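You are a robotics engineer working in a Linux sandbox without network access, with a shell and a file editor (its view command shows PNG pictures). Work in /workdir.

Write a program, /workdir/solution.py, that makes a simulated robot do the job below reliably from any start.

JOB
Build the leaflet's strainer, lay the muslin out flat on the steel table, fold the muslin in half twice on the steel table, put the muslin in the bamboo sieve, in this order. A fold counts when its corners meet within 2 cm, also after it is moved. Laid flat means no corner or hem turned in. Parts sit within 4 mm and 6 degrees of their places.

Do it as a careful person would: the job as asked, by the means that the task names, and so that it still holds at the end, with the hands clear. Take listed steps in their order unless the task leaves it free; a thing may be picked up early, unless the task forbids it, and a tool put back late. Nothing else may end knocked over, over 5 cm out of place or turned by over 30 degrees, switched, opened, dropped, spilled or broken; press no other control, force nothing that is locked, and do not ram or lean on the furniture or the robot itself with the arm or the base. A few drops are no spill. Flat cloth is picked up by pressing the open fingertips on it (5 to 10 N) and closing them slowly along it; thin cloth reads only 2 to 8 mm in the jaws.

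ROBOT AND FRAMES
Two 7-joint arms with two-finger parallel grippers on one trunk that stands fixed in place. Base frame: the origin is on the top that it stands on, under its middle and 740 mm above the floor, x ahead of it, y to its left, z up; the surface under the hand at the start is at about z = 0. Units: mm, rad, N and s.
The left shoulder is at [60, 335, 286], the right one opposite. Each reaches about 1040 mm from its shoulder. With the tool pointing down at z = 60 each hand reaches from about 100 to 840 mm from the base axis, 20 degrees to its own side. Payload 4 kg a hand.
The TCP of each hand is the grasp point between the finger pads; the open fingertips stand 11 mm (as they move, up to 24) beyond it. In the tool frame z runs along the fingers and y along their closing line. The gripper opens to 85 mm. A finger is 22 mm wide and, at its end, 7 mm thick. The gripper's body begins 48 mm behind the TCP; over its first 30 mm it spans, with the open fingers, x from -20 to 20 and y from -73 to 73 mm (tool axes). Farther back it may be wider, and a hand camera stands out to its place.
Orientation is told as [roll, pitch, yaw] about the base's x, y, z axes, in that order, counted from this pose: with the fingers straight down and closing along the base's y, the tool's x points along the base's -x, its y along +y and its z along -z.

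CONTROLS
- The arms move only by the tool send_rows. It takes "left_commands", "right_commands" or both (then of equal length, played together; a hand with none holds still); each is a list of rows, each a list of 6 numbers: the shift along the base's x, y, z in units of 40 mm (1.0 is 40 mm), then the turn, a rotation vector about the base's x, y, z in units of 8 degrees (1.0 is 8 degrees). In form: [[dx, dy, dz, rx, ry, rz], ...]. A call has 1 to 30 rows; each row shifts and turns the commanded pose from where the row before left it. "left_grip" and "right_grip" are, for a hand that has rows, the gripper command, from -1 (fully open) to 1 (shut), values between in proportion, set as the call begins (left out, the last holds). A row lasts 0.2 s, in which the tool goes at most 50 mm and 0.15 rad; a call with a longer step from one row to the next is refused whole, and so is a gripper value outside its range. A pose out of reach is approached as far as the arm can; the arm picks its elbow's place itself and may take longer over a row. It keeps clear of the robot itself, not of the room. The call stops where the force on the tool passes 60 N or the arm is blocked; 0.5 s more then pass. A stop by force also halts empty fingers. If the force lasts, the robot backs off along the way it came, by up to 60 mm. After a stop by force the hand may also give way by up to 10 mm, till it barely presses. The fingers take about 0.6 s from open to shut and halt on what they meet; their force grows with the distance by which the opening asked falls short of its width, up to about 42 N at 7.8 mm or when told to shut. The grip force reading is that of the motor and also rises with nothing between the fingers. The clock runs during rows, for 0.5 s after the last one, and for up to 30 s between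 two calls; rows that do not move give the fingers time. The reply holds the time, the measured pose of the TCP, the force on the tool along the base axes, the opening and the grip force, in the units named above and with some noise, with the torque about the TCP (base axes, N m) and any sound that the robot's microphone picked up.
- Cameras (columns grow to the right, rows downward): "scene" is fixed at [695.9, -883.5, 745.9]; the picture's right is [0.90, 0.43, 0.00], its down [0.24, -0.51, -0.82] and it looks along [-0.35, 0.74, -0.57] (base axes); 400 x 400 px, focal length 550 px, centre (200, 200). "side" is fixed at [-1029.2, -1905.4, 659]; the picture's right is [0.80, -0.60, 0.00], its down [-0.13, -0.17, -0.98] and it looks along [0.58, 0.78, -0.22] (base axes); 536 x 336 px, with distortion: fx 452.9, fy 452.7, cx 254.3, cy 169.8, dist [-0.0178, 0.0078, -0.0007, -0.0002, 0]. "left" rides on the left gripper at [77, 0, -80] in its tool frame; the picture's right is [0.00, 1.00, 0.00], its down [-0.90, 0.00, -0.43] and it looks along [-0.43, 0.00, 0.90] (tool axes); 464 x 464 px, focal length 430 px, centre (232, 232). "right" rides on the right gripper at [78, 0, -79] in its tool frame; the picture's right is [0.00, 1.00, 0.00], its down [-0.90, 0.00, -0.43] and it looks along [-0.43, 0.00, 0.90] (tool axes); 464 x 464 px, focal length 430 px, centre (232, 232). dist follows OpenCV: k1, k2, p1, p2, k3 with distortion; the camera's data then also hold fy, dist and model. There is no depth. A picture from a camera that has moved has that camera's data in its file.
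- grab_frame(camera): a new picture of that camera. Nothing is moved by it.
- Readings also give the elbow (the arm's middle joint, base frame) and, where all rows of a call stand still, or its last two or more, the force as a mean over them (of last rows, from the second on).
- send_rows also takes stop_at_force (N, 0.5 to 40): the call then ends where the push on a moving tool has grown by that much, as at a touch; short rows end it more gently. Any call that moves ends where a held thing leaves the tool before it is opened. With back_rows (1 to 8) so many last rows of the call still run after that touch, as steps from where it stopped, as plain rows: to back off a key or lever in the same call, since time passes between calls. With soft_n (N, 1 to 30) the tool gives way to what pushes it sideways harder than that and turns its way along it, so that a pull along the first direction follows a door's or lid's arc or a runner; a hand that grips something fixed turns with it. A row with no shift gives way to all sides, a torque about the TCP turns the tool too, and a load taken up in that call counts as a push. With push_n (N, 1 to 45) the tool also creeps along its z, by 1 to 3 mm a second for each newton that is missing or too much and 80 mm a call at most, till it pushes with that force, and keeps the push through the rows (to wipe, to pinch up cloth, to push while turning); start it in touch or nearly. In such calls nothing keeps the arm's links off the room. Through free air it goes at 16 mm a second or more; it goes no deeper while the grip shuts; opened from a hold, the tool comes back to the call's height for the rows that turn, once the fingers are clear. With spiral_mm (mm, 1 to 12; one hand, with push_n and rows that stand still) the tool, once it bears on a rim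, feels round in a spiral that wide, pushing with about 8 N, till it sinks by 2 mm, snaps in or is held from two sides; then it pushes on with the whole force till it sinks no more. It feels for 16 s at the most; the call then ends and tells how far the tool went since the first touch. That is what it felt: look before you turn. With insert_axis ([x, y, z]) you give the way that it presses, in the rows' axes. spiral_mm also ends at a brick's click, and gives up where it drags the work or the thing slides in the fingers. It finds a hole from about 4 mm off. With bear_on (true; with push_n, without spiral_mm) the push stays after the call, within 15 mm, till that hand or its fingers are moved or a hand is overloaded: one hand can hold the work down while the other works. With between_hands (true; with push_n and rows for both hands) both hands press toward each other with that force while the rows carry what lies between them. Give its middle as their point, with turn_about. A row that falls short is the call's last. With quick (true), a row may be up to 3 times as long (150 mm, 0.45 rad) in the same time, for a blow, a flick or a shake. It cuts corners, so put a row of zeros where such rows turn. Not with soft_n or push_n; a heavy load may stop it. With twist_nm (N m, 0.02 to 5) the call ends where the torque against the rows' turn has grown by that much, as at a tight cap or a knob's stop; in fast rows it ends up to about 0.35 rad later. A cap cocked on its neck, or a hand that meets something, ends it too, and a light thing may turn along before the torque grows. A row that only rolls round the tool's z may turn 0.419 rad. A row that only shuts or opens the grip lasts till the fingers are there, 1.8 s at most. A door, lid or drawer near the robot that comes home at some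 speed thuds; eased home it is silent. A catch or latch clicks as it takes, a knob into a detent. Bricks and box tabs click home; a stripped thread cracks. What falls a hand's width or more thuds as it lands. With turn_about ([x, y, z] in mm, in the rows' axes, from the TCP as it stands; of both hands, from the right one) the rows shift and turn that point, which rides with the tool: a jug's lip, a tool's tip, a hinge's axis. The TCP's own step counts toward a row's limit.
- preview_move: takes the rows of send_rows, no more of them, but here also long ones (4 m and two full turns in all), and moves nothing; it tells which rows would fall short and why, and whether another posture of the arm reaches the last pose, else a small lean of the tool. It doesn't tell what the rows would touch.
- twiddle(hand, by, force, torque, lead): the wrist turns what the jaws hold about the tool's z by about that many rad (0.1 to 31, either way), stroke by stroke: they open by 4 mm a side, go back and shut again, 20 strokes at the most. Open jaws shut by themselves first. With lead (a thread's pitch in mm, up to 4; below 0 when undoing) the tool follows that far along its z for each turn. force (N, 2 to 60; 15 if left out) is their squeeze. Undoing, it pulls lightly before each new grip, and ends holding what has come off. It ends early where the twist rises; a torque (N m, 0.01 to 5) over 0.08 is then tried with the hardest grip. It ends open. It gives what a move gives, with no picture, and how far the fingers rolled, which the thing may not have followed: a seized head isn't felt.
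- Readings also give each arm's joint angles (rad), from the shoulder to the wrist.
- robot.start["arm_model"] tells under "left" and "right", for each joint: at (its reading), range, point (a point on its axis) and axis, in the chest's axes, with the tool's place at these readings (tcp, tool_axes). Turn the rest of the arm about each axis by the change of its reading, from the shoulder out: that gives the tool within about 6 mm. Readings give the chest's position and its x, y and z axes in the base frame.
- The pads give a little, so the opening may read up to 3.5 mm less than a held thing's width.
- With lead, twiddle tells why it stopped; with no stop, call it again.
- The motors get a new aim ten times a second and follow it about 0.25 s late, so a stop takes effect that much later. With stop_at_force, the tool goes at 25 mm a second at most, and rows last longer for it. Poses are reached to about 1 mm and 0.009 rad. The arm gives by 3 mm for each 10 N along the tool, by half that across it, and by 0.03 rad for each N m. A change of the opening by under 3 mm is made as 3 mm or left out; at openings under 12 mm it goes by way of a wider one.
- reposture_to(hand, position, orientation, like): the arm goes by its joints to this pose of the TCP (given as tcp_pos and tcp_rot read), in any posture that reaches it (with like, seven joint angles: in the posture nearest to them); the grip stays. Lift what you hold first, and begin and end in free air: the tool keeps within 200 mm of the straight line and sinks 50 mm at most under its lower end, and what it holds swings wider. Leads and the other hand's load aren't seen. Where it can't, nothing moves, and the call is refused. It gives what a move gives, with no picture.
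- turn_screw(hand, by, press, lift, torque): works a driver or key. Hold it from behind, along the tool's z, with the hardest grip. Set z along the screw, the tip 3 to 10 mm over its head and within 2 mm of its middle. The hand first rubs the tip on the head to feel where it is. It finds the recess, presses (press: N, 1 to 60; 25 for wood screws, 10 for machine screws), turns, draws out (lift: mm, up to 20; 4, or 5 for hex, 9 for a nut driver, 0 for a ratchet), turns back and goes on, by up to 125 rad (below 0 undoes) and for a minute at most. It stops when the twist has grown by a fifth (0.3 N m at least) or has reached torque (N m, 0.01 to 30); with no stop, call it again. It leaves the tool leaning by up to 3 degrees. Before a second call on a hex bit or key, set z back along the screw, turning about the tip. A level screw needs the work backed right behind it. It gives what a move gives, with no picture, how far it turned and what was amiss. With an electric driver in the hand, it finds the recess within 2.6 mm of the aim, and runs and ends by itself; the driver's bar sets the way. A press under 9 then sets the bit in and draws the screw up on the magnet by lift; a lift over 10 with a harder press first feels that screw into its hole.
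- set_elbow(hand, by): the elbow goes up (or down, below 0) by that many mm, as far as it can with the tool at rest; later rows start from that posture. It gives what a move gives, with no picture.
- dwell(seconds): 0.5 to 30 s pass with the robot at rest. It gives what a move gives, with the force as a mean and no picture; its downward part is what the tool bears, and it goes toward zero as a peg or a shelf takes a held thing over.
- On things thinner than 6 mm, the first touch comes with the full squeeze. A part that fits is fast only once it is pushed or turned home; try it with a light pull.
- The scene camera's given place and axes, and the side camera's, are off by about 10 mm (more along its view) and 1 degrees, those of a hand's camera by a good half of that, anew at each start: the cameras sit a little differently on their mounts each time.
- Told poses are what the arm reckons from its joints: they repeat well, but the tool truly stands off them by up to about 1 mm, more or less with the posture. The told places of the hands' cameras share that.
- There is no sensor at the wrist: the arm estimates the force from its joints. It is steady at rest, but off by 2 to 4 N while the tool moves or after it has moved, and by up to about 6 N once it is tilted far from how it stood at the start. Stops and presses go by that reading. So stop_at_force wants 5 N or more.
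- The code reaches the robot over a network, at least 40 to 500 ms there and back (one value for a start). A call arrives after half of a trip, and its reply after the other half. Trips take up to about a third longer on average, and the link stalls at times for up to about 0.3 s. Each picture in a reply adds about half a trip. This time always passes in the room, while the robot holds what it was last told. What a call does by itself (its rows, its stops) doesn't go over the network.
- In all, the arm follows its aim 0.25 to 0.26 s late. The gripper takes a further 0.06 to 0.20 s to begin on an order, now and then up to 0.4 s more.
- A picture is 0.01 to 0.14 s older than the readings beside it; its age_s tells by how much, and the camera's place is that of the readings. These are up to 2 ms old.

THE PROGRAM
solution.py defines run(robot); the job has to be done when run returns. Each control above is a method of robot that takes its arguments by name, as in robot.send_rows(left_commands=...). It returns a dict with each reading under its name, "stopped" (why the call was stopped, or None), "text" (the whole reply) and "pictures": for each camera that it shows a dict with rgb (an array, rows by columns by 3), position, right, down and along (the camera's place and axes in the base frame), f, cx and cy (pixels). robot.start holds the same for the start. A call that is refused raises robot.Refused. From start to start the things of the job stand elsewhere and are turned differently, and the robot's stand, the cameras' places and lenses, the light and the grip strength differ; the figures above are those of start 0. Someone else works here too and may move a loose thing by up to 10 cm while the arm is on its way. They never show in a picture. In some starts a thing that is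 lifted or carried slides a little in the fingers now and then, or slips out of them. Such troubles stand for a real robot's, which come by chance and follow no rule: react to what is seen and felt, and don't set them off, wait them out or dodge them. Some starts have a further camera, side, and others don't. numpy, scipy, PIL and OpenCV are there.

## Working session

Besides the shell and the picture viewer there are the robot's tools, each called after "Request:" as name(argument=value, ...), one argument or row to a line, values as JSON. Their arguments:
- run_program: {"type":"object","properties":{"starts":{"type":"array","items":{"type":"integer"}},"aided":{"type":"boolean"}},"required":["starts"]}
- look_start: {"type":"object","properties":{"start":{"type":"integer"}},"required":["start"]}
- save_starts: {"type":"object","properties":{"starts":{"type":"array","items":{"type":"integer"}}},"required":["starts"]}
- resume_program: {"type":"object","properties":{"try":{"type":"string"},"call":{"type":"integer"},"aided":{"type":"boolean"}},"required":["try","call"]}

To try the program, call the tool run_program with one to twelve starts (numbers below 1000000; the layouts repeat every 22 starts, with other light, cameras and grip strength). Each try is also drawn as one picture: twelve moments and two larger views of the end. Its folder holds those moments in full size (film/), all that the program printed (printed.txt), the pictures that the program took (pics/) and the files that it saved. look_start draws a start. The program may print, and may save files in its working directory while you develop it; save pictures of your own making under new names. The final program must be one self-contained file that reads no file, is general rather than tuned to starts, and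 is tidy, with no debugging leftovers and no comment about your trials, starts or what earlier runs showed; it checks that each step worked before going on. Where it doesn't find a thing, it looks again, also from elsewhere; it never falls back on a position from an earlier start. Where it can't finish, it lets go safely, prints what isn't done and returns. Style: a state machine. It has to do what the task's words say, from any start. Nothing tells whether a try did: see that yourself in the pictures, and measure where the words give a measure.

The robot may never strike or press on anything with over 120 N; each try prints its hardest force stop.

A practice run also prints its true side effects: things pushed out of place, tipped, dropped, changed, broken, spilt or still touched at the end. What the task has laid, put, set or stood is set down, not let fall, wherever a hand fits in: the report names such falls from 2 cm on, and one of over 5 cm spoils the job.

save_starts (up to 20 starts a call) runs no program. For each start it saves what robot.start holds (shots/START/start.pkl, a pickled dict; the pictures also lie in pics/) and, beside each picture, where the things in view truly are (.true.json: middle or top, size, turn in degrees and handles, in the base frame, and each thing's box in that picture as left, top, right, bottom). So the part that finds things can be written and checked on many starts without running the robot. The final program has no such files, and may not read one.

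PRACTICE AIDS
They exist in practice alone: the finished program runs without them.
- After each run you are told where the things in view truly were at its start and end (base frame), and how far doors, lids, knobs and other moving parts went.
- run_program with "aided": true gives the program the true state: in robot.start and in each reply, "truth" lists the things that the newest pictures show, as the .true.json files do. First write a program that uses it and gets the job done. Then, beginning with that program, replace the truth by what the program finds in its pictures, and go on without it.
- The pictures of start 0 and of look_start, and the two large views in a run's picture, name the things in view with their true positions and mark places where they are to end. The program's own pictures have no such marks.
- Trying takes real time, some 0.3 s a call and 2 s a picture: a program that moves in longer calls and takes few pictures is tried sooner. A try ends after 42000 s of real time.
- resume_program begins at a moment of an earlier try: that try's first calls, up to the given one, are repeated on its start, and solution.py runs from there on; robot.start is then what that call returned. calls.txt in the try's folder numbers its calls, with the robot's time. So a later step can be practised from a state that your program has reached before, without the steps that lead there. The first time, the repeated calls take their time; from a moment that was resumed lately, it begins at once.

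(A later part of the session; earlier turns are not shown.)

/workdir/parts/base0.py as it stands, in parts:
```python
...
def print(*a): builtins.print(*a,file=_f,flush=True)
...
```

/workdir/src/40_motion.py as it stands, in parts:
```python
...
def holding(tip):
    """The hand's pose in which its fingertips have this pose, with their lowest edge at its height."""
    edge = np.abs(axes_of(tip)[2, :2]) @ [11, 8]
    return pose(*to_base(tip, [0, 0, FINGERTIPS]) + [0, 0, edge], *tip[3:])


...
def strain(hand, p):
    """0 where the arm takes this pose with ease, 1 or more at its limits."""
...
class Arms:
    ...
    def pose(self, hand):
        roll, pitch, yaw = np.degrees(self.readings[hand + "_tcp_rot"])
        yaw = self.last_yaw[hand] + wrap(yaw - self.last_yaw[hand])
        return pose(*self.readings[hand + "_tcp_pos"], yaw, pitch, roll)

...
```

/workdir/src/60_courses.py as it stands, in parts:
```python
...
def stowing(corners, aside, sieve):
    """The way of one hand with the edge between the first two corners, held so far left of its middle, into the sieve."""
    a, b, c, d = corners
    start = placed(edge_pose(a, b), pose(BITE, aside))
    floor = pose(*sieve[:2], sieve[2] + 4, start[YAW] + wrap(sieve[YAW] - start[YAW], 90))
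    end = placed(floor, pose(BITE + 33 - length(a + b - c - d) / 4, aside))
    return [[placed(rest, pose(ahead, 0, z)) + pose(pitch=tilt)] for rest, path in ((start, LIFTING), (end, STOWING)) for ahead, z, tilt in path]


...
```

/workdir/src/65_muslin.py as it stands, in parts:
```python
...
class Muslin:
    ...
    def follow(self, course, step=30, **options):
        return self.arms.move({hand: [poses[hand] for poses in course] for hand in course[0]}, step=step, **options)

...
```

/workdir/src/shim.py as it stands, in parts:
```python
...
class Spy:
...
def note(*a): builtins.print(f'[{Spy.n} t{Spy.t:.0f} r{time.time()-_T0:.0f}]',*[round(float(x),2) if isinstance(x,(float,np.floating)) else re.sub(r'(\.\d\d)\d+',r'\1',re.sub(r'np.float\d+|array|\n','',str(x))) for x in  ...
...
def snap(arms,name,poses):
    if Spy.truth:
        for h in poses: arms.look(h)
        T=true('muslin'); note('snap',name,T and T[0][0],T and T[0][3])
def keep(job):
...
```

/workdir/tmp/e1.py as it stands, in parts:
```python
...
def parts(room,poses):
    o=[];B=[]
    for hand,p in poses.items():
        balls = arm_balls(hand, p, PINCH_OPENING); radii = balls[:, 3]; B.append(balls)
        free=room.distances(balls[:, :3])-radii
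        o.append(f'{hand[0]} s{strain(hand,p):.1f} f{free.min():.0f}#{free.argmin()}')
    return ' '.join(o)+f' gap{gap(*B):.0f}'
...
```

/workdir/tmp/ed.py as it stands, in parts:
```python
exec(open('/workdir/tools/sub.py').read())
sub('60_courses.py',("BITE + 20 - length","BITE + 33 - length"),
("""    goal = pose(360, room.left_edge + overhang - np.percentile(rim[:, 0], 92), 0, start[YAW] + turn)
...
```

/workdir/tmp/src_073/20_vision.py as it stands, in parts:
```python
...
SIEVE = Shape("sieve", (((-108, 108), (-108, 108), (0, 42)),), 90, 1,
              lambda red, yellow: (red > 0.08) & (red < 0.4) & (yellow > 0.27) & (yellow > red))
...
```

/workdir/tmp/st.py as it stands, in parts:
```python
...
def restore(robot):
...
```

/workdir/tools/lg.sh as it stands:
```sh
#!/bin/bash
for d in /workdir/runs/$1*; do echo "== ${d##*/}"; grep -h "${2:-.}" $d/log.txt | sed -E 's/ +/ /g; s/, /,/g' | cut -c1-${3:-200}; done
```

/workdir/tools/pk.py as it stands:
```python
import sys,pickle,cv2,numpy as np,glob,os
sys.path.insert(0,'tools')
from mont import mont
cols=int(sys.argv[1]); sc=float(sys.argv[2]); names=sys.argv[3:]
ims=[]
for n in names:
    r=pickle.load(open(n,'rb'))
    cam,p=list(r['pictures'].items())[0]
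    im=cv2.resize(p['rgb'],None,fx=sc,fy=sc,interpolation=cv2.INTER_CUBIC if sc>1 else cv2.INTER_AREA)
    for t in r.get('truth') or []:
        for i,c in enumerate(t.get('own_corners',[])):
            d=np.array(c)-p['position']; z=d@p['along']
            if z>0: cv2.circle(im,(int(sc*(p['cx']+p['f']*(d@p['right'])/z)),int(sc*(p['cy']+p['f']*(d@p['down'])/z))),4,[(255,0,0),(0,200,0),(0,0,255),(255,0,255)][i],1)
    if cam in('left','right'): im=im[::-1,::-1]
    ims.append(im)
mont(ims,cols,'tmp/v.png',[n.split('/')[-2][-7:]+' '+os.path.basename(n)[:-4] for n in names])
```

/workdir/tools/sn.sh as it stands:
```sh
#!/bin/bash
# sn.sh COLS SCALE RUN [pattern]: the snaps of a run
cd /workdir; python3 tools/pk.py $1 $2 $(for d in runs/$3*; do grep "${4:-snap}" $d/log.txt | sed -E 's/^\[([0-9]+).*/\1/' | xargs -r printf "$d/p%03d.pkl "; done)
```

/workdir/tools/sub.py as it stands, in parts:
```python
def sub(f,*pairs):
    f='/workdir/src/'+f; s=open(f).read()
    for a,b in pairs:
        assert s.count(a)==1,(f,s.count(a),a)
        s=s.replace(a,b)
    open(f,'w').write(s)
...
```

View /workdir/tmp/v.png

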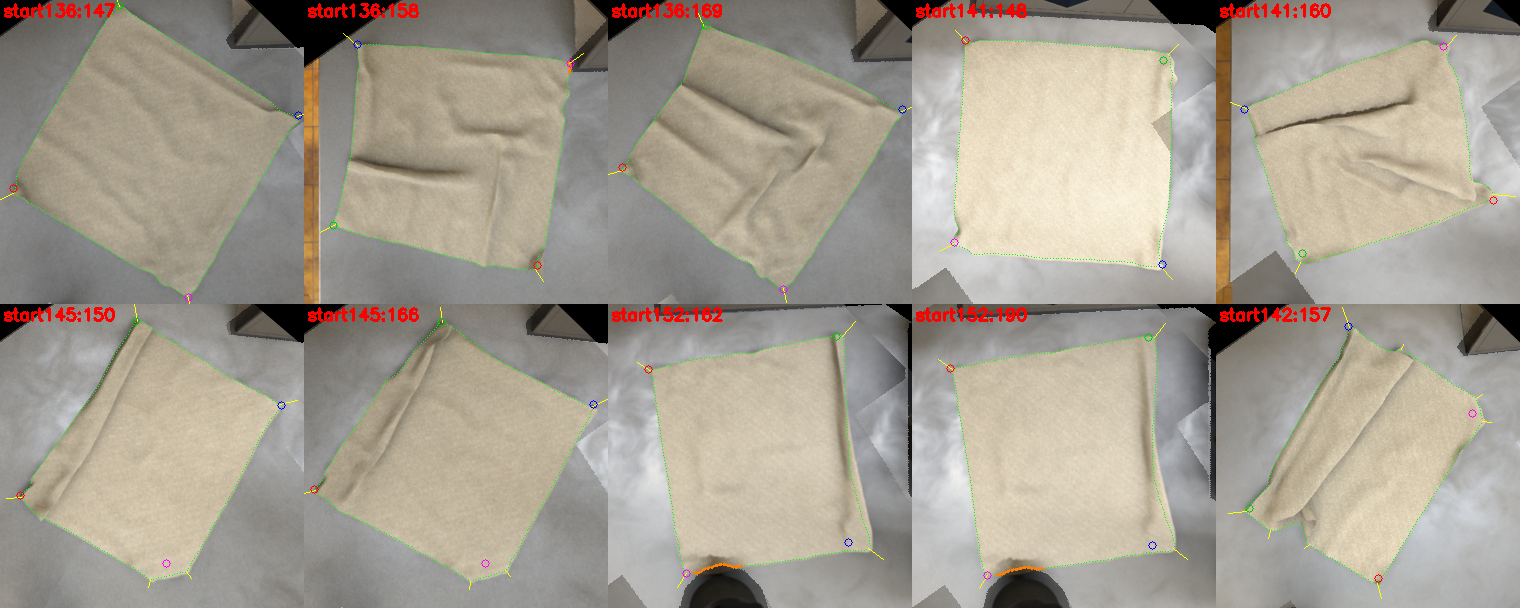

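```bash
cd /workdir && tools/sn.sh 5 0.62 '079_start1[45][1389]' 'snap [bcoe]\|END'; tools/lg.sh 079_start151 'snap [bcoe]'
```

```text
== 079_start151
[325 t779 r2434] snap b [[434,477,-16],[439,473,-8],[439,475,-4],[438,468,-11]] [4,6,10,10,11,13]
[329 t784 r2445] snap c [[432,481,-11],[439,475,-4],[439,476,0],[437,470,-8]] [4,7,10,12,12,14]
[333 t795 r2506] snap o [[407,-441,304],[417,-448,299],[418,-458,306],[407,-438,284]] [12,13,20,20,21,32]
[335 t800 r2539] snap e [[411,-271,116],[418,-276,113],[419,-277,118],[393,-347,88]] [5,9,10,79,80,83]
```

View /workdir/tmp/v.png

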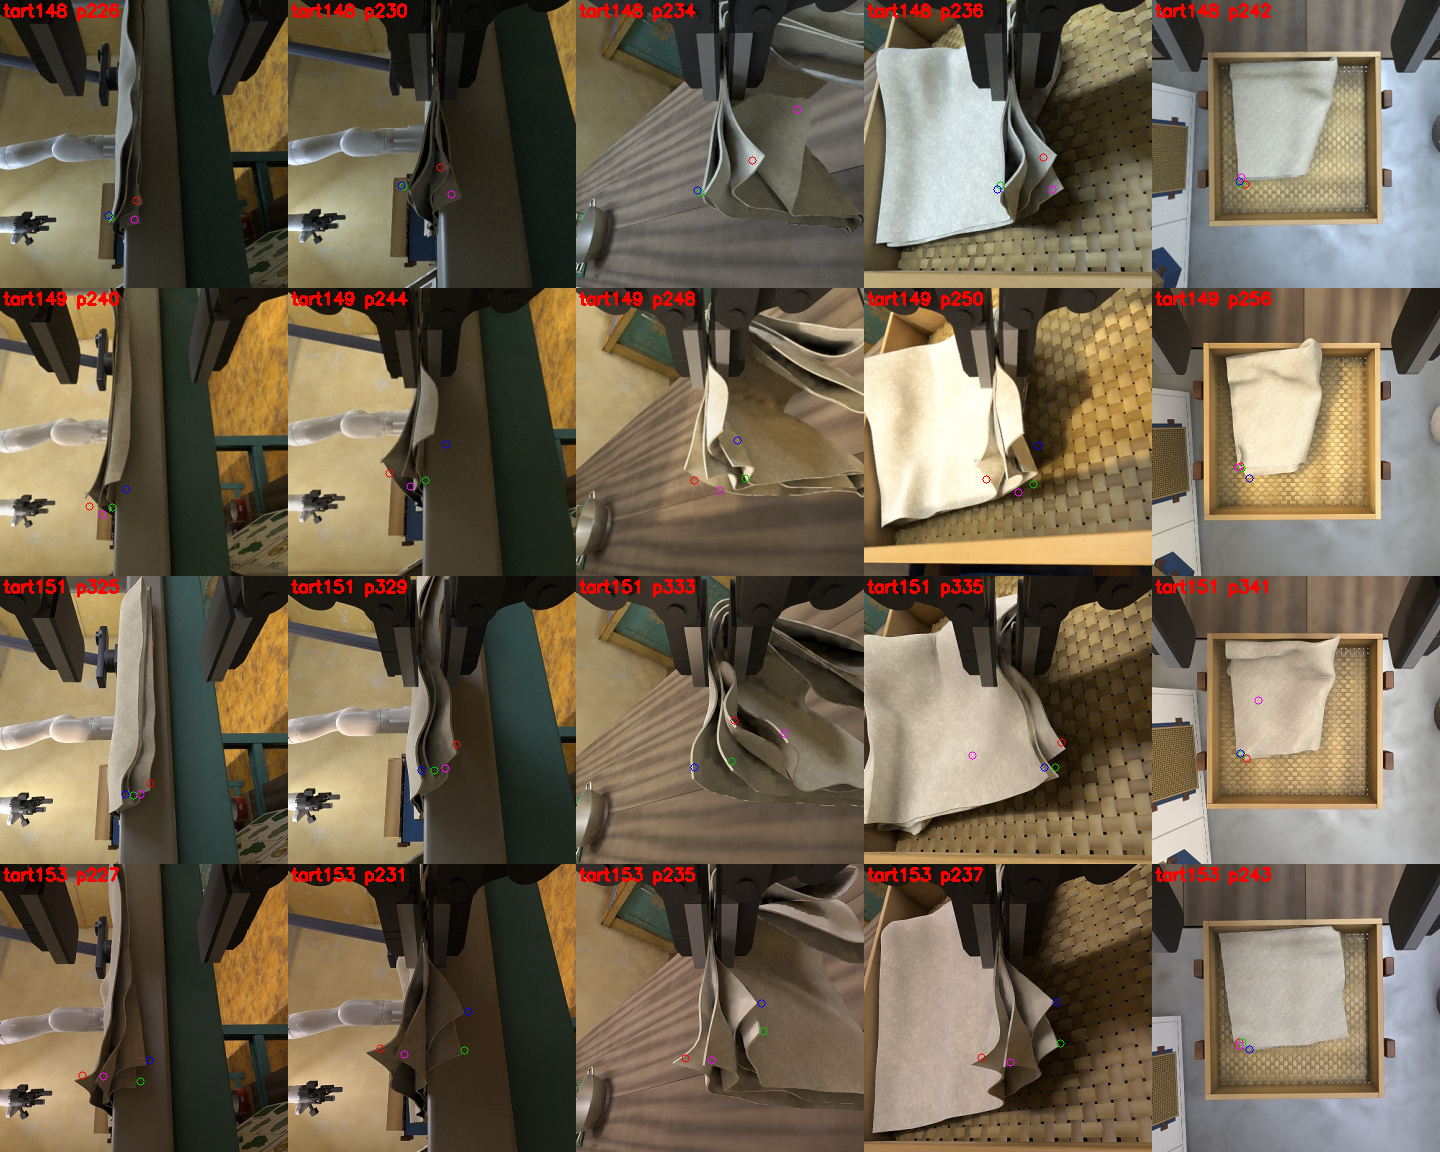

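```bash
cd /workdir && python3 - <<'E'
exec(open('/workdir/tools/sub.py').read())
sub('60_courses.py',("BITE + 33 - length","BITE + 5 - length"))
sub('shim.py',("T and T[0][0],T and T[0][3])","T and T[0][0],T and T[0][1:])"))
E
python3 tools/st.py 079_start148:234; cat > tmp/r.py <<'E'
def run(robot):
  try:
    job=restore(Spy(robot)); M=job.muslin; arms=M.arms; S=job.strainer.parts[SIEVE][0].pose; note(arms.pose('left'),S)
    P=lambda dx,dy,z,t:{'left':holding(pose(S[0]+25+dx,S[1]+49-dy,S[2]+4+z,180,0,t))}
    top=P(0,170,193,50)
    for name,path in (('plain',((0,198,125,50),(0,118,80,48),(0,45,44,44),(0,0,22,40))),
        ('diag',((-55,198,193,50),(-55,198,125,50),(-25,118,80,48),(10,45,44,44),(0,0,22,40))),
        ('low',((0,200,193,50),(0,200,60,60),(0,150,52,60),(0,45,40,50),(0,0,22,40))),
        ('inside',((-45,125,193,35),(-45,125,150,35),(-10,60,80,35),(10,25,44,38),(0,0,22,40)))):
        c=[P(*q) for q in path]; note([round(strain('left',q['left']),1) for q in c])
        M.follow(c[:-2],17); snap(arms,name,['left']); M.follow(c[-2:],15); snap(arms,name,['left'])
        M.follow([P(0,45,130,45),P(0,90,200,45),top],22); snap(arms,'up',['left'])
  except Exception as e: note(traceback.format_exc()); print('EXC',e)
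E
tools/mk.sh tmp/st.py tmp/r.py
```

```text
(no output)
```

Request:
resume_program(
  try="079_start148",
  call=234,
  aided=true,
)

```text
start 148: the program ran to its end; ended at 557 s after 24 calls; force stops 0; side effects: muslin is still touched; picture: runs/080_start148/film.png
truly, at the start (base frame, mm): sieve batten middle [442.0, 219.0, 13.0], turned -84.0 degrees; sieve batten middle [590.0, 238.0, 13.0], turned -44.0 degrees; bamboo sieve middle [245.0, 278.0, 21.0], turned 6.0 degrees; muslin middle [298.0, -41.0, 14.0], its own corners [[413.0, -60.0, 3.0], [362.0, 12.0, 2.0], [226.0, -43.0, 1.0], [212.0, -122.0, 1.0]], 23% lying open; steel table top [320.0, -4.0, 0.0], turned 90.0 degrees; bamboo sieve top [245.0, 278.0, 4.0], turned -174.0 degrees; light switch rocker middle [734.0, 200.0, 453.0], turned to 7.0 degrees (shut -7.0, open 7.0); strainer leaflet middle [613.0, -194.0, 133.0], turned -93.0 degrees; blue syrup pan middle [340.0, -320.0, 38.0], turned 0.0 degrees
truly, at the end (base frame, mm): sieve batten middle [340.0, -374.0, 79.0], turned 0.0 degrees; sieve batten middle [341.0, -264.0, 79.0], turned 0.0 degrees; bamboo sieve middle [341.0, -319.0, 104.0], turned 0.0 degrees; muslin middle [355.0, -445.0, 224.0], its own corners [[409.0, -416.0, 289.0], [420.0, -430.0, 302.0], [419.0, -431.0, 301.0], [390.0, -411.0, 271.0]], 8% lying open; steel table top [320.0, -4.0, 0.0], turned 90.0 degrees; bamboo sieve top [341.0, -319.0, 87.0], turned -180.0 degrees; blue syrup pan middle [340.0, -320.0, 38.0], turned 0.0 degrees; strainer leaflet middle [613.0, -194.0, 133.0], turned -93.0 degrees
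truly, parts that move: light switch rocker turns from -7 (shut) to 7 (open) degrees: 7 at the start, 7 to 7 on the way, 7 at the end
```

```bash
cd /workdir; tools/lg.sh 080 . 170; tools/sn.sh 6 0.53 080 'snap'
```

```text
== 080_start148
[0 t0 r1165] [ 366. -449.8 302.2 180.7 0. 49.7] [ 341.2 -318.5 83.1 0.5 0.1 -0. ]
[0 t0 r1165] [0.0,0.0,0.0,0.0]
[1 t520 r1191] ! send_rows ['head pan,tilt: [0.03,1.12]']
[2 t520 r1192] snap plain [[410,-364,179],[419,-376,189],[419,-377,189],[409,-365,160]] (189.0,0.12,[1,18,19,19,33,33])
[3 t523 r1213] ! send_rows ['head pan,tilt: [0.03,1.12]']
[4 t523 r1214] snap plain [[410,-246,121],[419,-258,129],[419,-260,128],[416,-252,109]] (129.0,0.19,[2,15,17,18,21,21])
[5 t527 r1239] ! send_rows ['head pan,tilt: [0.03,1.12]']
[6 t527 r1240] snap up [[410,-415,291],[418,-430,304],[419,-431,303],[382,-411,269]] (304.0,0.07,[2,21,22,36,54,54])
[6 t527 r1240] [0.0,0.0,0.0,0.0,0.0]
[7 t531 r1261] ! send_rows ['head pan,tilt: [0.03,1.12]']
[8 t531 r1262] snap diag [[384,-363,177],[394,-376,188],[394,-378,187],[384,-365,159]] (188.0,0.11,[2,18,20,21,32,33])
[9 t534 r1285] ! send_rows ['head pan,tilt: [0.03,1.12]']
[10 t534 r1286] snap diag [[409,-245,121],[418,-258,130],[419,-260,129],[414,-250,108]] (131.0,0.2,[2,15,18,20,24,24])
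[11 t537 r1313] ! send_rows ['head pan,tilt: [0.03,1.12]']
[12 t537 r1313] snap up [[410,-416,291],[419,-430,304],[419,-432,304],[382,-411,270]] (304.0,0.08,[2,21,22,35,54,54])
[12 t537 r1313] [0.0,0.0,0.0,0.0,0.0]
[13 t541 r1335] ! send_rows ['head pan,tilt: [0.03,1.12]']
[14 t541 r1336] snap low [[409,-395,144],[420,-406,159],[419,-408,159],[411,-400,139]] (159.0,0.07,[2,7,22,22,23,23])
[15 t544 r1361] ! send_rows ['head pan,tilt: [0.03,1.12]']
[16 t544 r1362] snap low [[410,-246,122],[419,-257,129],[420,-259,129],[417,-253,110]] (130.0,0.19,[2,16,16,18,20,20])
[17 t547 r1386] ! send_rows ['head pan,tilt: [0.03,1.12]']
[18 t547 r1387] snap up [[409,-416,289],[419,-430,301],[418,-431,301],[386,-411,270]] (301.0,0.07,[1,21,21,30,49,49])
[18 t547 r1387] [0.0,0.0,0.0,0.0,0.0]
[19 t551 r1412] ! send_rows ['head pan,tilt: [0.03,1.12]']
[20 t551 r1413] snap inside [[394,-303,177],[409,-315,182],[408,-316,182],[385,-299,159]] (189.0,0.15,[1,20,20,21,37,37])
[21 t553 r1431] ! send_rows ['head pan,tilt: [0.03,1.12]']
[22 t553 r1432] snap inside [[410,-248,122],[418,-258,129],[419,-261,128],[417,-257,111]] (130.0,0.2,[3,15,16,17,18,18])
[23 t557 r1458] ! send_rows ['head pan,tilt: [0.03,1.12]']
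[24 t557 r1459] snap up [[409,-416,289],[420,-430,302],[419,-431,301],[388,-411,271]] (302.0,0.07,[2,22,22,28,48,48])
```

View /workdir/tmp/v.png

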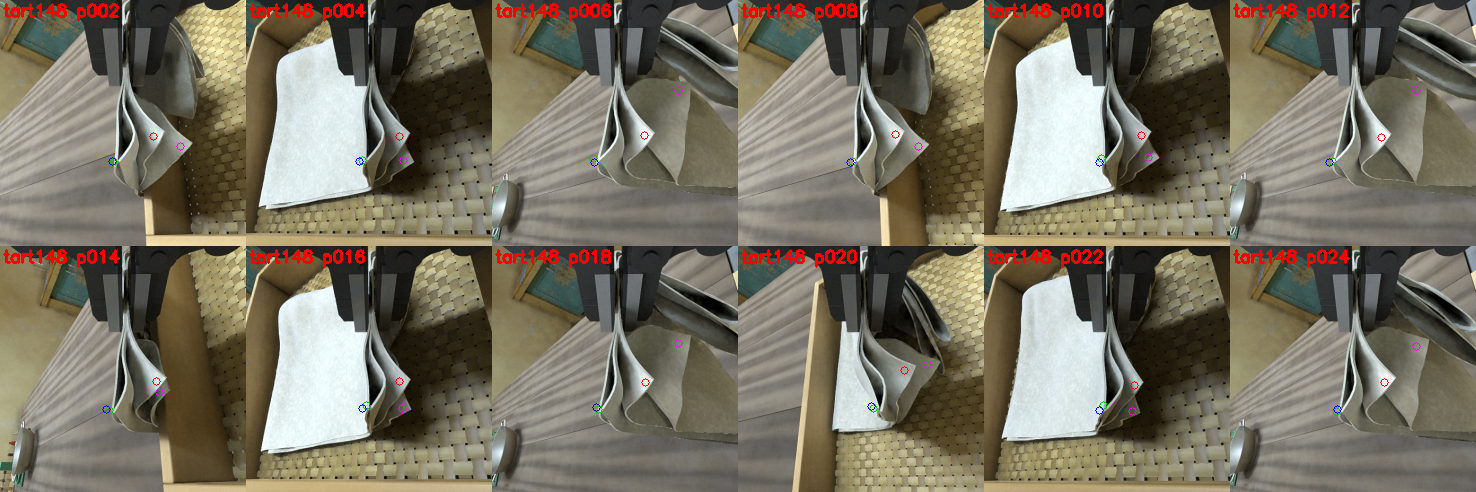

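```bash
cd /workdir; ls; ls src tools tmp | head -150; wc -l src/*.py
```

```text
log.txt
parts
pics
runs
shots
solution.py
src
start0
tmp
tools
src:
10_geometry.py
20_vision.py
30_outline.py
40_motion.py
50_strainer.py
60_courses.py
65_muslin.py
70_job.py
shim.py

tmp:
30_old.py
40_old.py
60_old.py
60_old2.py
60_old3.py
60_old4.py
dents.pk
dry.py
e.py
e1.py
ed.py
l.txt
lay.py
list
log.txt
mid.py
o0
o1
o1.txt
o2.txt
q.py
r.py
r_fold.py
r_full.py
r_iron.py
rig1.py
s.py
sc0.png
sc12.png
src_038
src_042
src_046
src_047
src_048
src_049
src_051
src_060
src_068
src_072
src_073
st.py
t.py
t1.py
t2.py
tables.pk
tent.py
v.png
v1.png
v2.png
wipe.py
x.py

tools:
col.py
corners.py
dents.py
easy.py
fake.py
fd.py
flaps.py
fo.sh
fs.py
ga.py
grip.py
hid.py
jaws.py
l.sh
lg.sh
lib.py
lk.py
looks.py
mk.sh
mont.py
moved.py
near.py
ort.py
pk.py
q.sh
rig.py
slips.py
sn.sh
sp.py
st.py
stowfx.py
strokes.py
sub.py
summ.py
t2.py
t3.py
t_cal.py
t_dry.py
t_exam.py
t_fold.py
t_insp.py
t_lanes.py
t_plan.py
t_reach.py
t_rig.py
t_rigid.py
t_table.py
wid.py
x.sh
xo.sh
zoom.py
  107 src/10_geometry.py
  320 src/20_vision.py
  129 src/30_outline.py
  351 src/40_motion.py
  304 src/50_strainer.py
  246 src/60_courses.py
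  368 src/65_muslin.py
  139 src/70_job.py
   43 src/shim.py
 2007 total
```

```bash
cd /workdir; cat src/60_courses.py src/70_job.py src/shim.py
```

```text
# ---------------------------------------------------------------- courses for the muslin

HEM = 315    # the muslin's side
INSET = 20   # how far from its ends a crease is pinched

# The fingertips' way down with hanging cloth: how far beyond the middle of its place, how high, and how far pointing back.
SWINGING = ((-234, 330, 0), (-234, 305, 0), (-110, 272, 0), (0, 185, 5), (70, 75, 15), (136, 8, 20))
LAYING = ((-230, 330, 45), (-230, 250, 45), (-150, 185, 38), (-69, 120, 30), (92, 34, 20), (136, 8, 20))
DRAPING = ((-170, 175, 45), (-170, 85, 45), (-65, 40, 35), (70, 8, 28))

# The folded muslin is slid over the table's edge and taken there by its faces, with a level hand.
OVERHANG, BITE = 27, 23
# Its way up and down into the sieve: how far ahead of the place of rest, how high, and how far pointing back.
LIFTING = ((0, -11, -90), (4, 25, -70), (45, 130, -50), (90, 280, -45))
STOWING = ((170, 193, -50), (170, 125, -50), (90, 80, -48), (25, 44, -44), (0, 22, -40))


@dataclass(frozen=True)
class Stack:
    """How to handle the muslin with so many layers."""
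    size: tuple
    opening: float   # of the fingers before a pinch
    skim: float      # the height at which a fingertip passes just over it


STACKS = Stack((HEM, HEM), 35, 2.5), Stack((HEM, 154), 50, 4.5), Stack((154, 154), 41, 8)


def span_of(poses):
    """From the right hand's fingertips to the left hand's."""
    return fingertips(poses["left"]) - fingertips(poses["right"])


def widened(poses, span):
    """The two hands' poses, with their fingertips so far apart."""
    way = span_of(poses)
    return {hand: p + pose(*SIDE[hand] * unit(way) * (span - length(way)) / 2) for hand, p in poses.items()}


def raised(poses, z):
    return {hand: p + pose(z=z) for hand, p in poses.items()}


@dataclass(frozen=True)
class Leeway:
    """How freely the hands may lean from their ideal poses."""
    give: tuple = (45, 45, 35)         # the yaw, pitch and roll that cost as much as a pose at the limit
    first: tuple = (YAW, PITCH, ROLL)  # the angles that may change at the first pose
    then: tuple = None                 # the give after that, if the hands should keep to their first lean


AT_A_TIP = Leeway(first=(YAW, PITCH))
AT_AN_EDGE = Leeway((22, 40, 35), (PITCH,))
IN_A_FOLD = Leeway((22, 40, 35), (PITCH,), (15, 15, 35))
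IN_A_STROKE = Leeway((45, 25, 35))
IN_A_SLIDE = Leeway((1, 40, 1), (PITCH,), (1, 1, 1))
HELD_FLAT = Leeway((8, 8, 30), ())


def plan_course(room, stations, limit=np.inf, leeway=Leeway()):
    """Leans the hands to suit, at each of these poses of their fingertips. Gives the cost and the hands' poses."""
    def leaning(station, leans):
        return {hand: holding(tip + lean) for (hand, tip), lean in zip(station.items(), leans)}

    hands = list(stations[0])
    leans = usual = np.zeros((len(hands), 6))
    give, worst, course = leeway.give, 0.0, []
    for station in stations:
        suited = [station] + stations[-1:] * bool(leeway.then and not course)

        def cost(leans, before=leans):
            return (max(awkwardness(room, leaning(each, leans)) for each in suited)
                    + ((np.vstack([leans - usual, leans - before])[:, 3:] / give) ** 2).sum() / 3)

        changes = [way * change.reshape(-1, 6) for j, change in enumerate(np.eye(leans.size)) for way in (6, -6)
                   if j % 6 in ((YAW, PITCH, ROLL) if course else leeway.first)]
        least, improving = cost(leans), True
        while improving and least > 0.02:
            improving = False
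            for change in changes:
                if (value := cost(leans + change)) < least - 0.003:
                    least, leans, improving = value, leans + change, True
        if len(suited) > 1:
            usual, give = leans, leeway.then
        course.append(leaning(station, leans))
        on_the_way = zip(*(between(course[-2:][0][hand], course[-1][hand], 4) for hand in hands))
        worst = max(worst, least, *(awkwardness(room, dict(zip(hands, pair))) for pair in on_the_way))
        if worst > limit:
            return np.inf, None
    return worst, course


# Which hand takes the left end of a line of cloth, and how each is turned to it.
TWO_HANDED = list(itertools.product((HANDS, HANDS[::-1]), itertools.product((90, 270), repeat=2)))
ONE_HANDED = [([hand], [yaw]) for hand in HANDS for yaw in (90, 270)]


def line(middle, span, splay=0.0):
    """The poses of the left and the right end of a line that lies across this pose, each so far turned outward."""
    return [placed(middle, pose(0, side * span / 2, 0, side * splay)) for side in (1, -1)]


def plan_line(room, lines, leeway, limit=4.0, holds=TWO_HANDED):
    """The easiest way to hold a line of cloth by its ends and take it through these places: the cost and the course.

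    Each place is given as the poses of the line's left and right end.
    """
    best = np.inf, None
    for hold in holds:
        stations = [{} for _ in lines]
        for ends, hand, yaw in zip(zip(*lines), *hold):
            tips = [placed(end, pose(yaw=yaw)) for end in ends]
            for station, tip in zip(stations, tips):
                station[hand] = tip + unwound(hand, tips[0]) - tips[0]
        cost, course = plan_course(room, stations, min(limit, best[0]), leeway)
        if course:
            best = cost, course
    return best


def edge_pose(left, right):
    """The pose midway between two points that has them to its left and its right."""
    return pose(*(left + right)[:2] / 2, 0, heading(left - right) - 90)


@dataclass
class Grasp:
    """Two places for pinching the muslin, in anticlockwise order, each as a pose that points out of the cloth."""
    places: list
    splay: float   # how far they are turned away from each other once the hem between them is straight
    span: float    # how far apart they are then

    @property
    def leeway(self):
        return AT_A_TIP if self.splay else AT_AN_EDGE


def grasp_tips(a, b, inset):
    return Grasp([pose(*tip.place - inset * tip.outward, 0, heading(tip.outward)) for tip in (a, b)], 45, HEM - 28)


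def grasp_hem(points):
    """Pinches square on a hem that runs through these points, near its ends."""
    inset, depth, lean, places = 28, 8.5, 2, []
    for run, side in ((points, -1), (points[::-1], 1)):
        near, place, far = (run[(length(run - run[0]) > inset + more).argmax()] for more in (-10, 0, 25))
        outward = side * across(unit(far - near))
        places.append(pose(*place - depth * outward, 0, heading(outward), lean))
    return Grasp(places, 0, HEM - 2 * inset)


def slide_to_edge(room, outline, outward, overhang):
    """The way of the cloth's middle to where it has room to turn, and on till it juts over the table with this side."""
    start, turn = pose(*outline.middle, 0, heading(outward)), wrap(90 - heading(outward))
    rim = to_local(start, at_height(outline.points, 5))
    swept = np.vstack([to_base(pose(yaw=start[YAW] + share * turn), rim[::6]) for share in np.linspace(0, 1, 13)])
    swept = cv2.convexHull(np.float32(swept[:, :2]))[:, 0]
    swept = np.vstack(between(swept, np.roll(swept, 1, axis=0), 5))
    goals = [pose(x, room.left_edge + overhang - np.percentile(rim[:, 0], 92), 0, start[YAW] + turn) for x in (360, 340, 320, 300)]
    goal = max(goals, key=lambda p: min(room.distances(to_base(p, rim)).min(), 45))
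    places = Grid((200, 0), (480, room.left_edge), 10).points.reshape(-1, 2)
    free = room.distances(at_height(places[:, None] + swept, 5).reshape(-1, 3)).reshape(len(places), -1).min(axis=1)
    free = np.minimum(free, room.left_edge + 30 - places[:, 1] - swept[:, 1].max())
    hub = places[(np.minimum(free, 35) - (length(places - goal[:2]) + length(places - start[:2])) / 20).argmax()]
    return [start, pose(*hub, 0, start[YAW]), pose(*hub, 0, goal[YAW]), goal]


def stowing(corners, aside, sieve):
    """The way of one hand with the edge between the first two corners, held so far left of its middle, into the sieve."""
    a, b, c, d = corners
    start = placed(edge_pose(a, b), pose(BITE, aside))
    floor = pose(*sieve[:2], sieve[2] + 4, start[YAW] + wrap(sieve[YAW] - start[YAW], 90))
    end = placed(floor, pose(BITE + 5 - length(a + b - c - d) / 4, aside))
    return [[placed(rest, pose(ahead, 0, z)) + pose(pitch=tilt)] for rest, path in ((start, LIFTING), (end, STOWING)) for ahead, z, tilt in path]


def trailing(start, middle, angle, path):
    """The way of a line of cloth up till it hangs free, over to a lane and down into it."""
    lane = pose(*middle, 0, start[YAW] + wrap(angle - start[YAW]))
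    down = [placed(lane, pose(ahead, 0, z, 0, tilt)) for ahead, z, tilt in path]
    up = start + pose(z=down[0][2])
    return [up, *between(up, down[0], 1 + int(abs(lane[YAW] - start[YAW]) / 35)), *down[1:]]


def lanes_in(room):
    """For each direction of laying, the cost and the best place for the muslin's middle."""
    middles, half = Grid((220, -60), (460, 300), 10).points.reshape(-1, 2), HEM / 2
    rim = half * np.array([p for p in itertools.product(np.linspace(-1, 1, 9), repeat=2) if 1 in np.abs(p)])
    corners = half * box_corners([(-1, 1)] * 2)
    lanes = []
    for angle in range(0, 360, 15):
        def laid(points):
            return middles[:, None] + points @ axes_of(pose(yaw=angle))[:2, :2].T

        def free(points, z):
            return room.distances(at_height(laid(points), z).reshape(-1, 3)).reshape(len(middles), -1)

        needs = ((free(rim, 10), 55, 45), (free(corners, 10), 70, 45), (free(rim, 160), 110, 55),
                 (free(rim - [90, 0], 10), 25, 65), (room.left_edge - laid(corners)[..., 1], 50, 35),
                 (length(laid(corners) - SHOULDER["left"][:2]), 230, 90))
        costs = sum((np.maximum(margin - distances.min(axis=1), 0) / scale) ** 2 for distances, margin, scale in needs)
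        costs += (length(middles - [360, 0]) / 900) ** 2
        lanes.append((costs.min(), angle, middles[costs.argmin()], SWINGING))
    if V['lay'] == 'edge':
        for x in (290, 320, 350, 380):
            middle = np.array([x, room.left_edge - 200])
            free = room.distances(at_height(middle + rim, 10)).min()
            if free > 12:
                lanes.append((x / 1e5 - 1.5 + (max(0, 45 - free) / 45) ** 2, 270, middle, LAYING))
    return lanes


def shortfall(outline):
    """By how much each of the outline's sides is too short."""
    return np.maximum(HEM - outline.sides, 0)


def strokes_for(outline, diagonal):
    """Strokes (end, direction, length) out to each corner that is turned in or too near its neighbour."""
    corners, missing = outline.corners, shortfall(outline)
    for k, dent in enumerate(outline.dents):
        hems, strokes = unit(corners[k] - corners[[(k + 1) % 4, k - 1]]), []
        for hem, other, short in zip(hems, hems[::-1], missing[[k, k - 1]]):
            if short > 16 or dent > 12 and not diagonal:
                strokes.append((corners[k] - max(14, dent) * other + (15 + short) * hem, hem, min(2 * (dent + short) + 55, 150)))
        if diagonal and dent > 12:
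            yield corners[k] + 8 * hems.sum(axis=0), unit(hems.sum(axis=0)), np.clip(2 * dent + 50, 75, 150)
        yield from strokes


def holds_for(corners, start, outward):
    """The best places for holding the cloth with these corners down against a stroke from this start."""
    places = (start - back * outward + side * aside * across(outward)
              for aside in (0, 40, 70, 100) for back in (140, 180, 110, 85, 60, 35) for side in (1, -1)[:1 + bool(aside)]
              if np.hypot(back, aside) > 80)
    return [place for place in places if cv2.pointPolygonTest(np.float32(corners), place.tolist(), True) > 20][:5]


def hem_cost(outline, a, b):
    """Low where the outline between two tips looks like a whole hem between two corners."""
    span = length(b.place - a.place)
    bulge = (outline.stretch(a, b) - a.place) @ -across(unit(b.place - a.place))
    return (max(HEM - 10 - span, 4 * (span - HEM - 5), 0) / 100 + bulge.max() / 30 - bulge.min() / 100
            + sum(max(tip.angle - 92, (tip.angle - 92) / 6) for tip in (a, b)) / 40)


# ---------------------------------------------------------------- the state machine

State = Enum("State", "SURVEY INSPECT ADD_BATTEN ADD_SIEVE ASSESS LAY_OUT SMOOTH SHIFT TURN FOLD STOW VERIFY DONE")


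class Job:
    """Each state's action gives the next state. A setback leads to the state's fallback, which looks again."""

    def __init__(self, robot):
        self.robot, self.room = robot, Room()
        self.arms = Arms(robot, self.room)
        self.strainer = Strainer(self.arms, self.room)
        self.muslin = None
        self.built = self.laid_flat = self.stowed = False
        # For each state: its action, its fallback, and how often it may be entered.
        self.states = {
            State.SURVEY: (self.survey, State.SURVEY, 3),
            State.INSPECT: (self.inspect, State.INSPECT, 36),
            State.ADD_BATTEN: (self.add_batten, State.INSPECT, 16),
            State.ADD_SIEVE: (self.add_sieve, State.INSPECT, 8),
            State.ASSESS: (self.assess, State.ASSESS, 150),
            State.LAY_OUT: (self.lay_out, State.ASSESS, 30),
            State.SMOOTH: (self.smooth, State.ASSESS, 30),
            State.SHIFT: (self.shift, State.ASSESS, 10),
            State.TURN: (self.turn, State.ASSESS, 10),
            State.FOLD: (self.fold, State.ASSESS, 14),
            State.STOW: (self.stow, State.ASSESS, 8),
            State.VERIFY: (self.verify, State.ASSESS, 8)}

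    def run(self):
        state, entries = State.SURVEY, Counter()
        while state is not State.DONE:
            action, fallback, limit = self.states[state]
            entries[state] += 1
            if entries[state] > limit:
                break
            note('STATE', state.name)
            try:
                state = action()
            except OutOfReach as setback:
                note('SETBACK', setback)
                print(f"{state.name}: {setback}")
                state = State.SHIFT
            except (Setback, self.robot.Refused) as setback:
                note('SETBACK', setback)
                print(f"{state.name}: {setback}")
                state = fallback
                with suppress(Setback, self.robot.Refused):
                    self.arms.settle()
        with suppress(Setback, self.robot.Refused):
            self.arms.settle()
            self.arms.park(*HANDS)
        print("Done." if state is State.DONE else "Not done: " + ", ".join(self.steps_left()) + ".")

    def steps_left(self):
        steps = {"building the strainer": self.built, "laying the muslin out flat": self.laid_flat,
                 "folding the muslin twice": self.laid_flat and self.muslin.folds == 2, "putting the muslin in the sieve": False}
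        return [step for step, done in steps.items() if not done]

    def survey(self):
        self.strainer.survey()
        return State.INSPECT

    def inspect(self):
        strainer = self.strainer
        strainer.inspect_pan()
        note('pan', strainer.pan.pose, [(p.pose, round(p.match, 2)) for k in SEATS for p in strainer.parts[k]], true('pan'), true('sieve'))
        self.built = not strainer.free_seats(SIEVE)
        if not self.built:
            return State.ADD_BATTEN if strainer.free_seats(BATTEN) and not strainer.parts[SIEVE] else State.ADD_SIEVE
        self.muslin = self.muslin or Muslin(self.arms, self.room)
        keep(self)
        return State.VERIFY if self.stowed else State.ASSESS

    def add_batten(self):
        self.strainer.add(BATTEN)
        return State.INSPECT

    def add_sieve(self):
        self.strainer.add(SIEVE)
        return State.INSPECT

    def assess(self):
        """Looks at the muslin and chooses what it needs. After a fold that has gone wrong it is laid out anew."""
        muslin = self.muslin
        muslin.look()
        if muslin.outline.points[:, 1].max() > self.room.left_edge - 10:
            return State.SHIFT
        if muslin.is_in_shape():
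            if muslin.folds == 2:
                return State.STOW
            if muslin.folds and abs(wrap(muslin.facing - 180)) > 20:
                return State.TURN
            if muslin.folds or muslin.is_neat():
                self.laid_flat = True
                return State.FOLD
            if muslin.yields_to_smoothing():
                return State.SMOOTH
        muslin.folds = 0
        return State.LAY_OUT

    def lay_out(self):
        self.muslin.lay_out()
        return State.ASSESS

    def smooth(self):
        self.muslin.smooth()
        return State.ASSESS

    def shift(self):
        self.muslin.shift()
        return State.ASSESS

    def turn(self):
        self.muslin.turn()
        return State.ASSESS

    def fold(self):
        self.muslin.fold()
        return State.ASSESS

    def stow(self):
        self.strainer.inspect_pan()
        if not self.strainer.free_seats(SIEVE):
            self.muslin.stow(self.strainer.parts[SIEVE][0])
            self.stowed = True
        return State.VERIFY if V.get('on') else State.INSPECT

    def verify(self):
        self.stowed = self.muslin.lies_in(self.strainer.parts[SIEVE][0])
        if not self.stowed and not V.get('on'):
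            raise Setback("the muslin does not lie wholly in the sieve")
        return State.DONE


def run(robot):
    Job(robot).run()

# ---- practice shim
import re, pickle, time, builtins, traceback, sys
np.set_printoptions(precision=1,suppress=True,linewidth=250)
_f=open('log.txt','w'); _T0=time.time()
class Spy:
    n=0; t=0; truth={}
    def __init__(s,r):
        s.r=r; s.Refused=r.Refused; s.start=r.start
        if 'left_tcp_pos' not in s.start: s.start=r.dwell(seconds=0.5)
        s.last=s.start
    def __getattr__(s,name):
        def call(**k):
            r=getattr(s.r,name)(**k); Spy.n+=1
            if r.get('truth'): Spy.truth=r['truth']
            if name=='grab_frame':
                fr=sys._getframe(1).f_locals.get('self')
                pickle.dump(dict(r,arms={a:b for a,b in s.last.items() if a!='pictures'},mounts=getattr(fr,'mounts',None),casts=getattr(fr,'casts',{})),open(f'p{Spy.n:03d}.pkl','wb'))
            elif 'left_tcp_pos' in r:
                s.last=r; Spy.t=r['t']
                extra=[l for l in r['text'].split('\n') if not l.startswith(('left_','right_','t:','chest','left joints','right joints')) and 'as much as was asked' not in l]
                if extra or name!='send_rows': note('   !',name,str(extra)[:260])
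            return r
        return call
def note(*a): builtins.print(f'[{Spy.n} t{Spy.t:.0f} r{time.time()-_T0:.0f}]',*[round(float(x),2) if isinstance(x,(float,np.floating)) else re.sub(r'(\.\d\d)\d+',r'\1',re.sub(r'np.float\d+|array|\n','',str(x))) for x in a],file=_f,flush=True)
def true(name):
    return [(t['centre'],t['yaw'],t['tilt']) if name!='muslin' else (np.array(t['own_corners'],int).tolist(),t['top_z'],t['lies_open'],sorted(round(float(length(np.subtract(a,b)))) for a,b in itertools.combinations(t['own_corners'],2))) for t in Spy.truth if name in t['name'] and 'centre' in t]
def rel(name,poses,way,corners):
    T=[t['own_corners'] for t in Spy.truth if t['name']=='muslin']
    if not T: return
    C=np.array(T[0]); out=[]
    for h,p in poses.items():
        f=fingertips(p); o=across(way)*np.sign((f-corners.mean(axis=0))@across(way))
        out+=[f"{h[0]}{i}({(q[:2]-f)@way:.0f},{(q[:2]-f)@o:.0f},{q[2]:.0f})" for i,q in enumerate(C) if length(q[:2]-f)<110]
    note('rel',name,*out)
def snap(arms,name,poses):
    if Spy.truth:
        for h in poses: arms.look(h)
        T=true('muslin'); note('snap',name,T and T[0][0],T and T[0][1:])
def keep(job):
    arms,S,room=job.arms,job.strainer,job.room; note('BUILT')
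    pickle.dump(dict(mounts=arms.mounts,casts=arms.casts,leaflet=S.leaflet.pose,pan=S.pan.pose,sieve=S.parts[SIEVE][0].pose,table=(room.wall,room.right_edge,room.left_edge)),open('state.pk','wb'))
V=dict(on=1,flip=0,edge=0.5,side=1,aside=25,inset=20,lay='edge',one=0,again=0)
```

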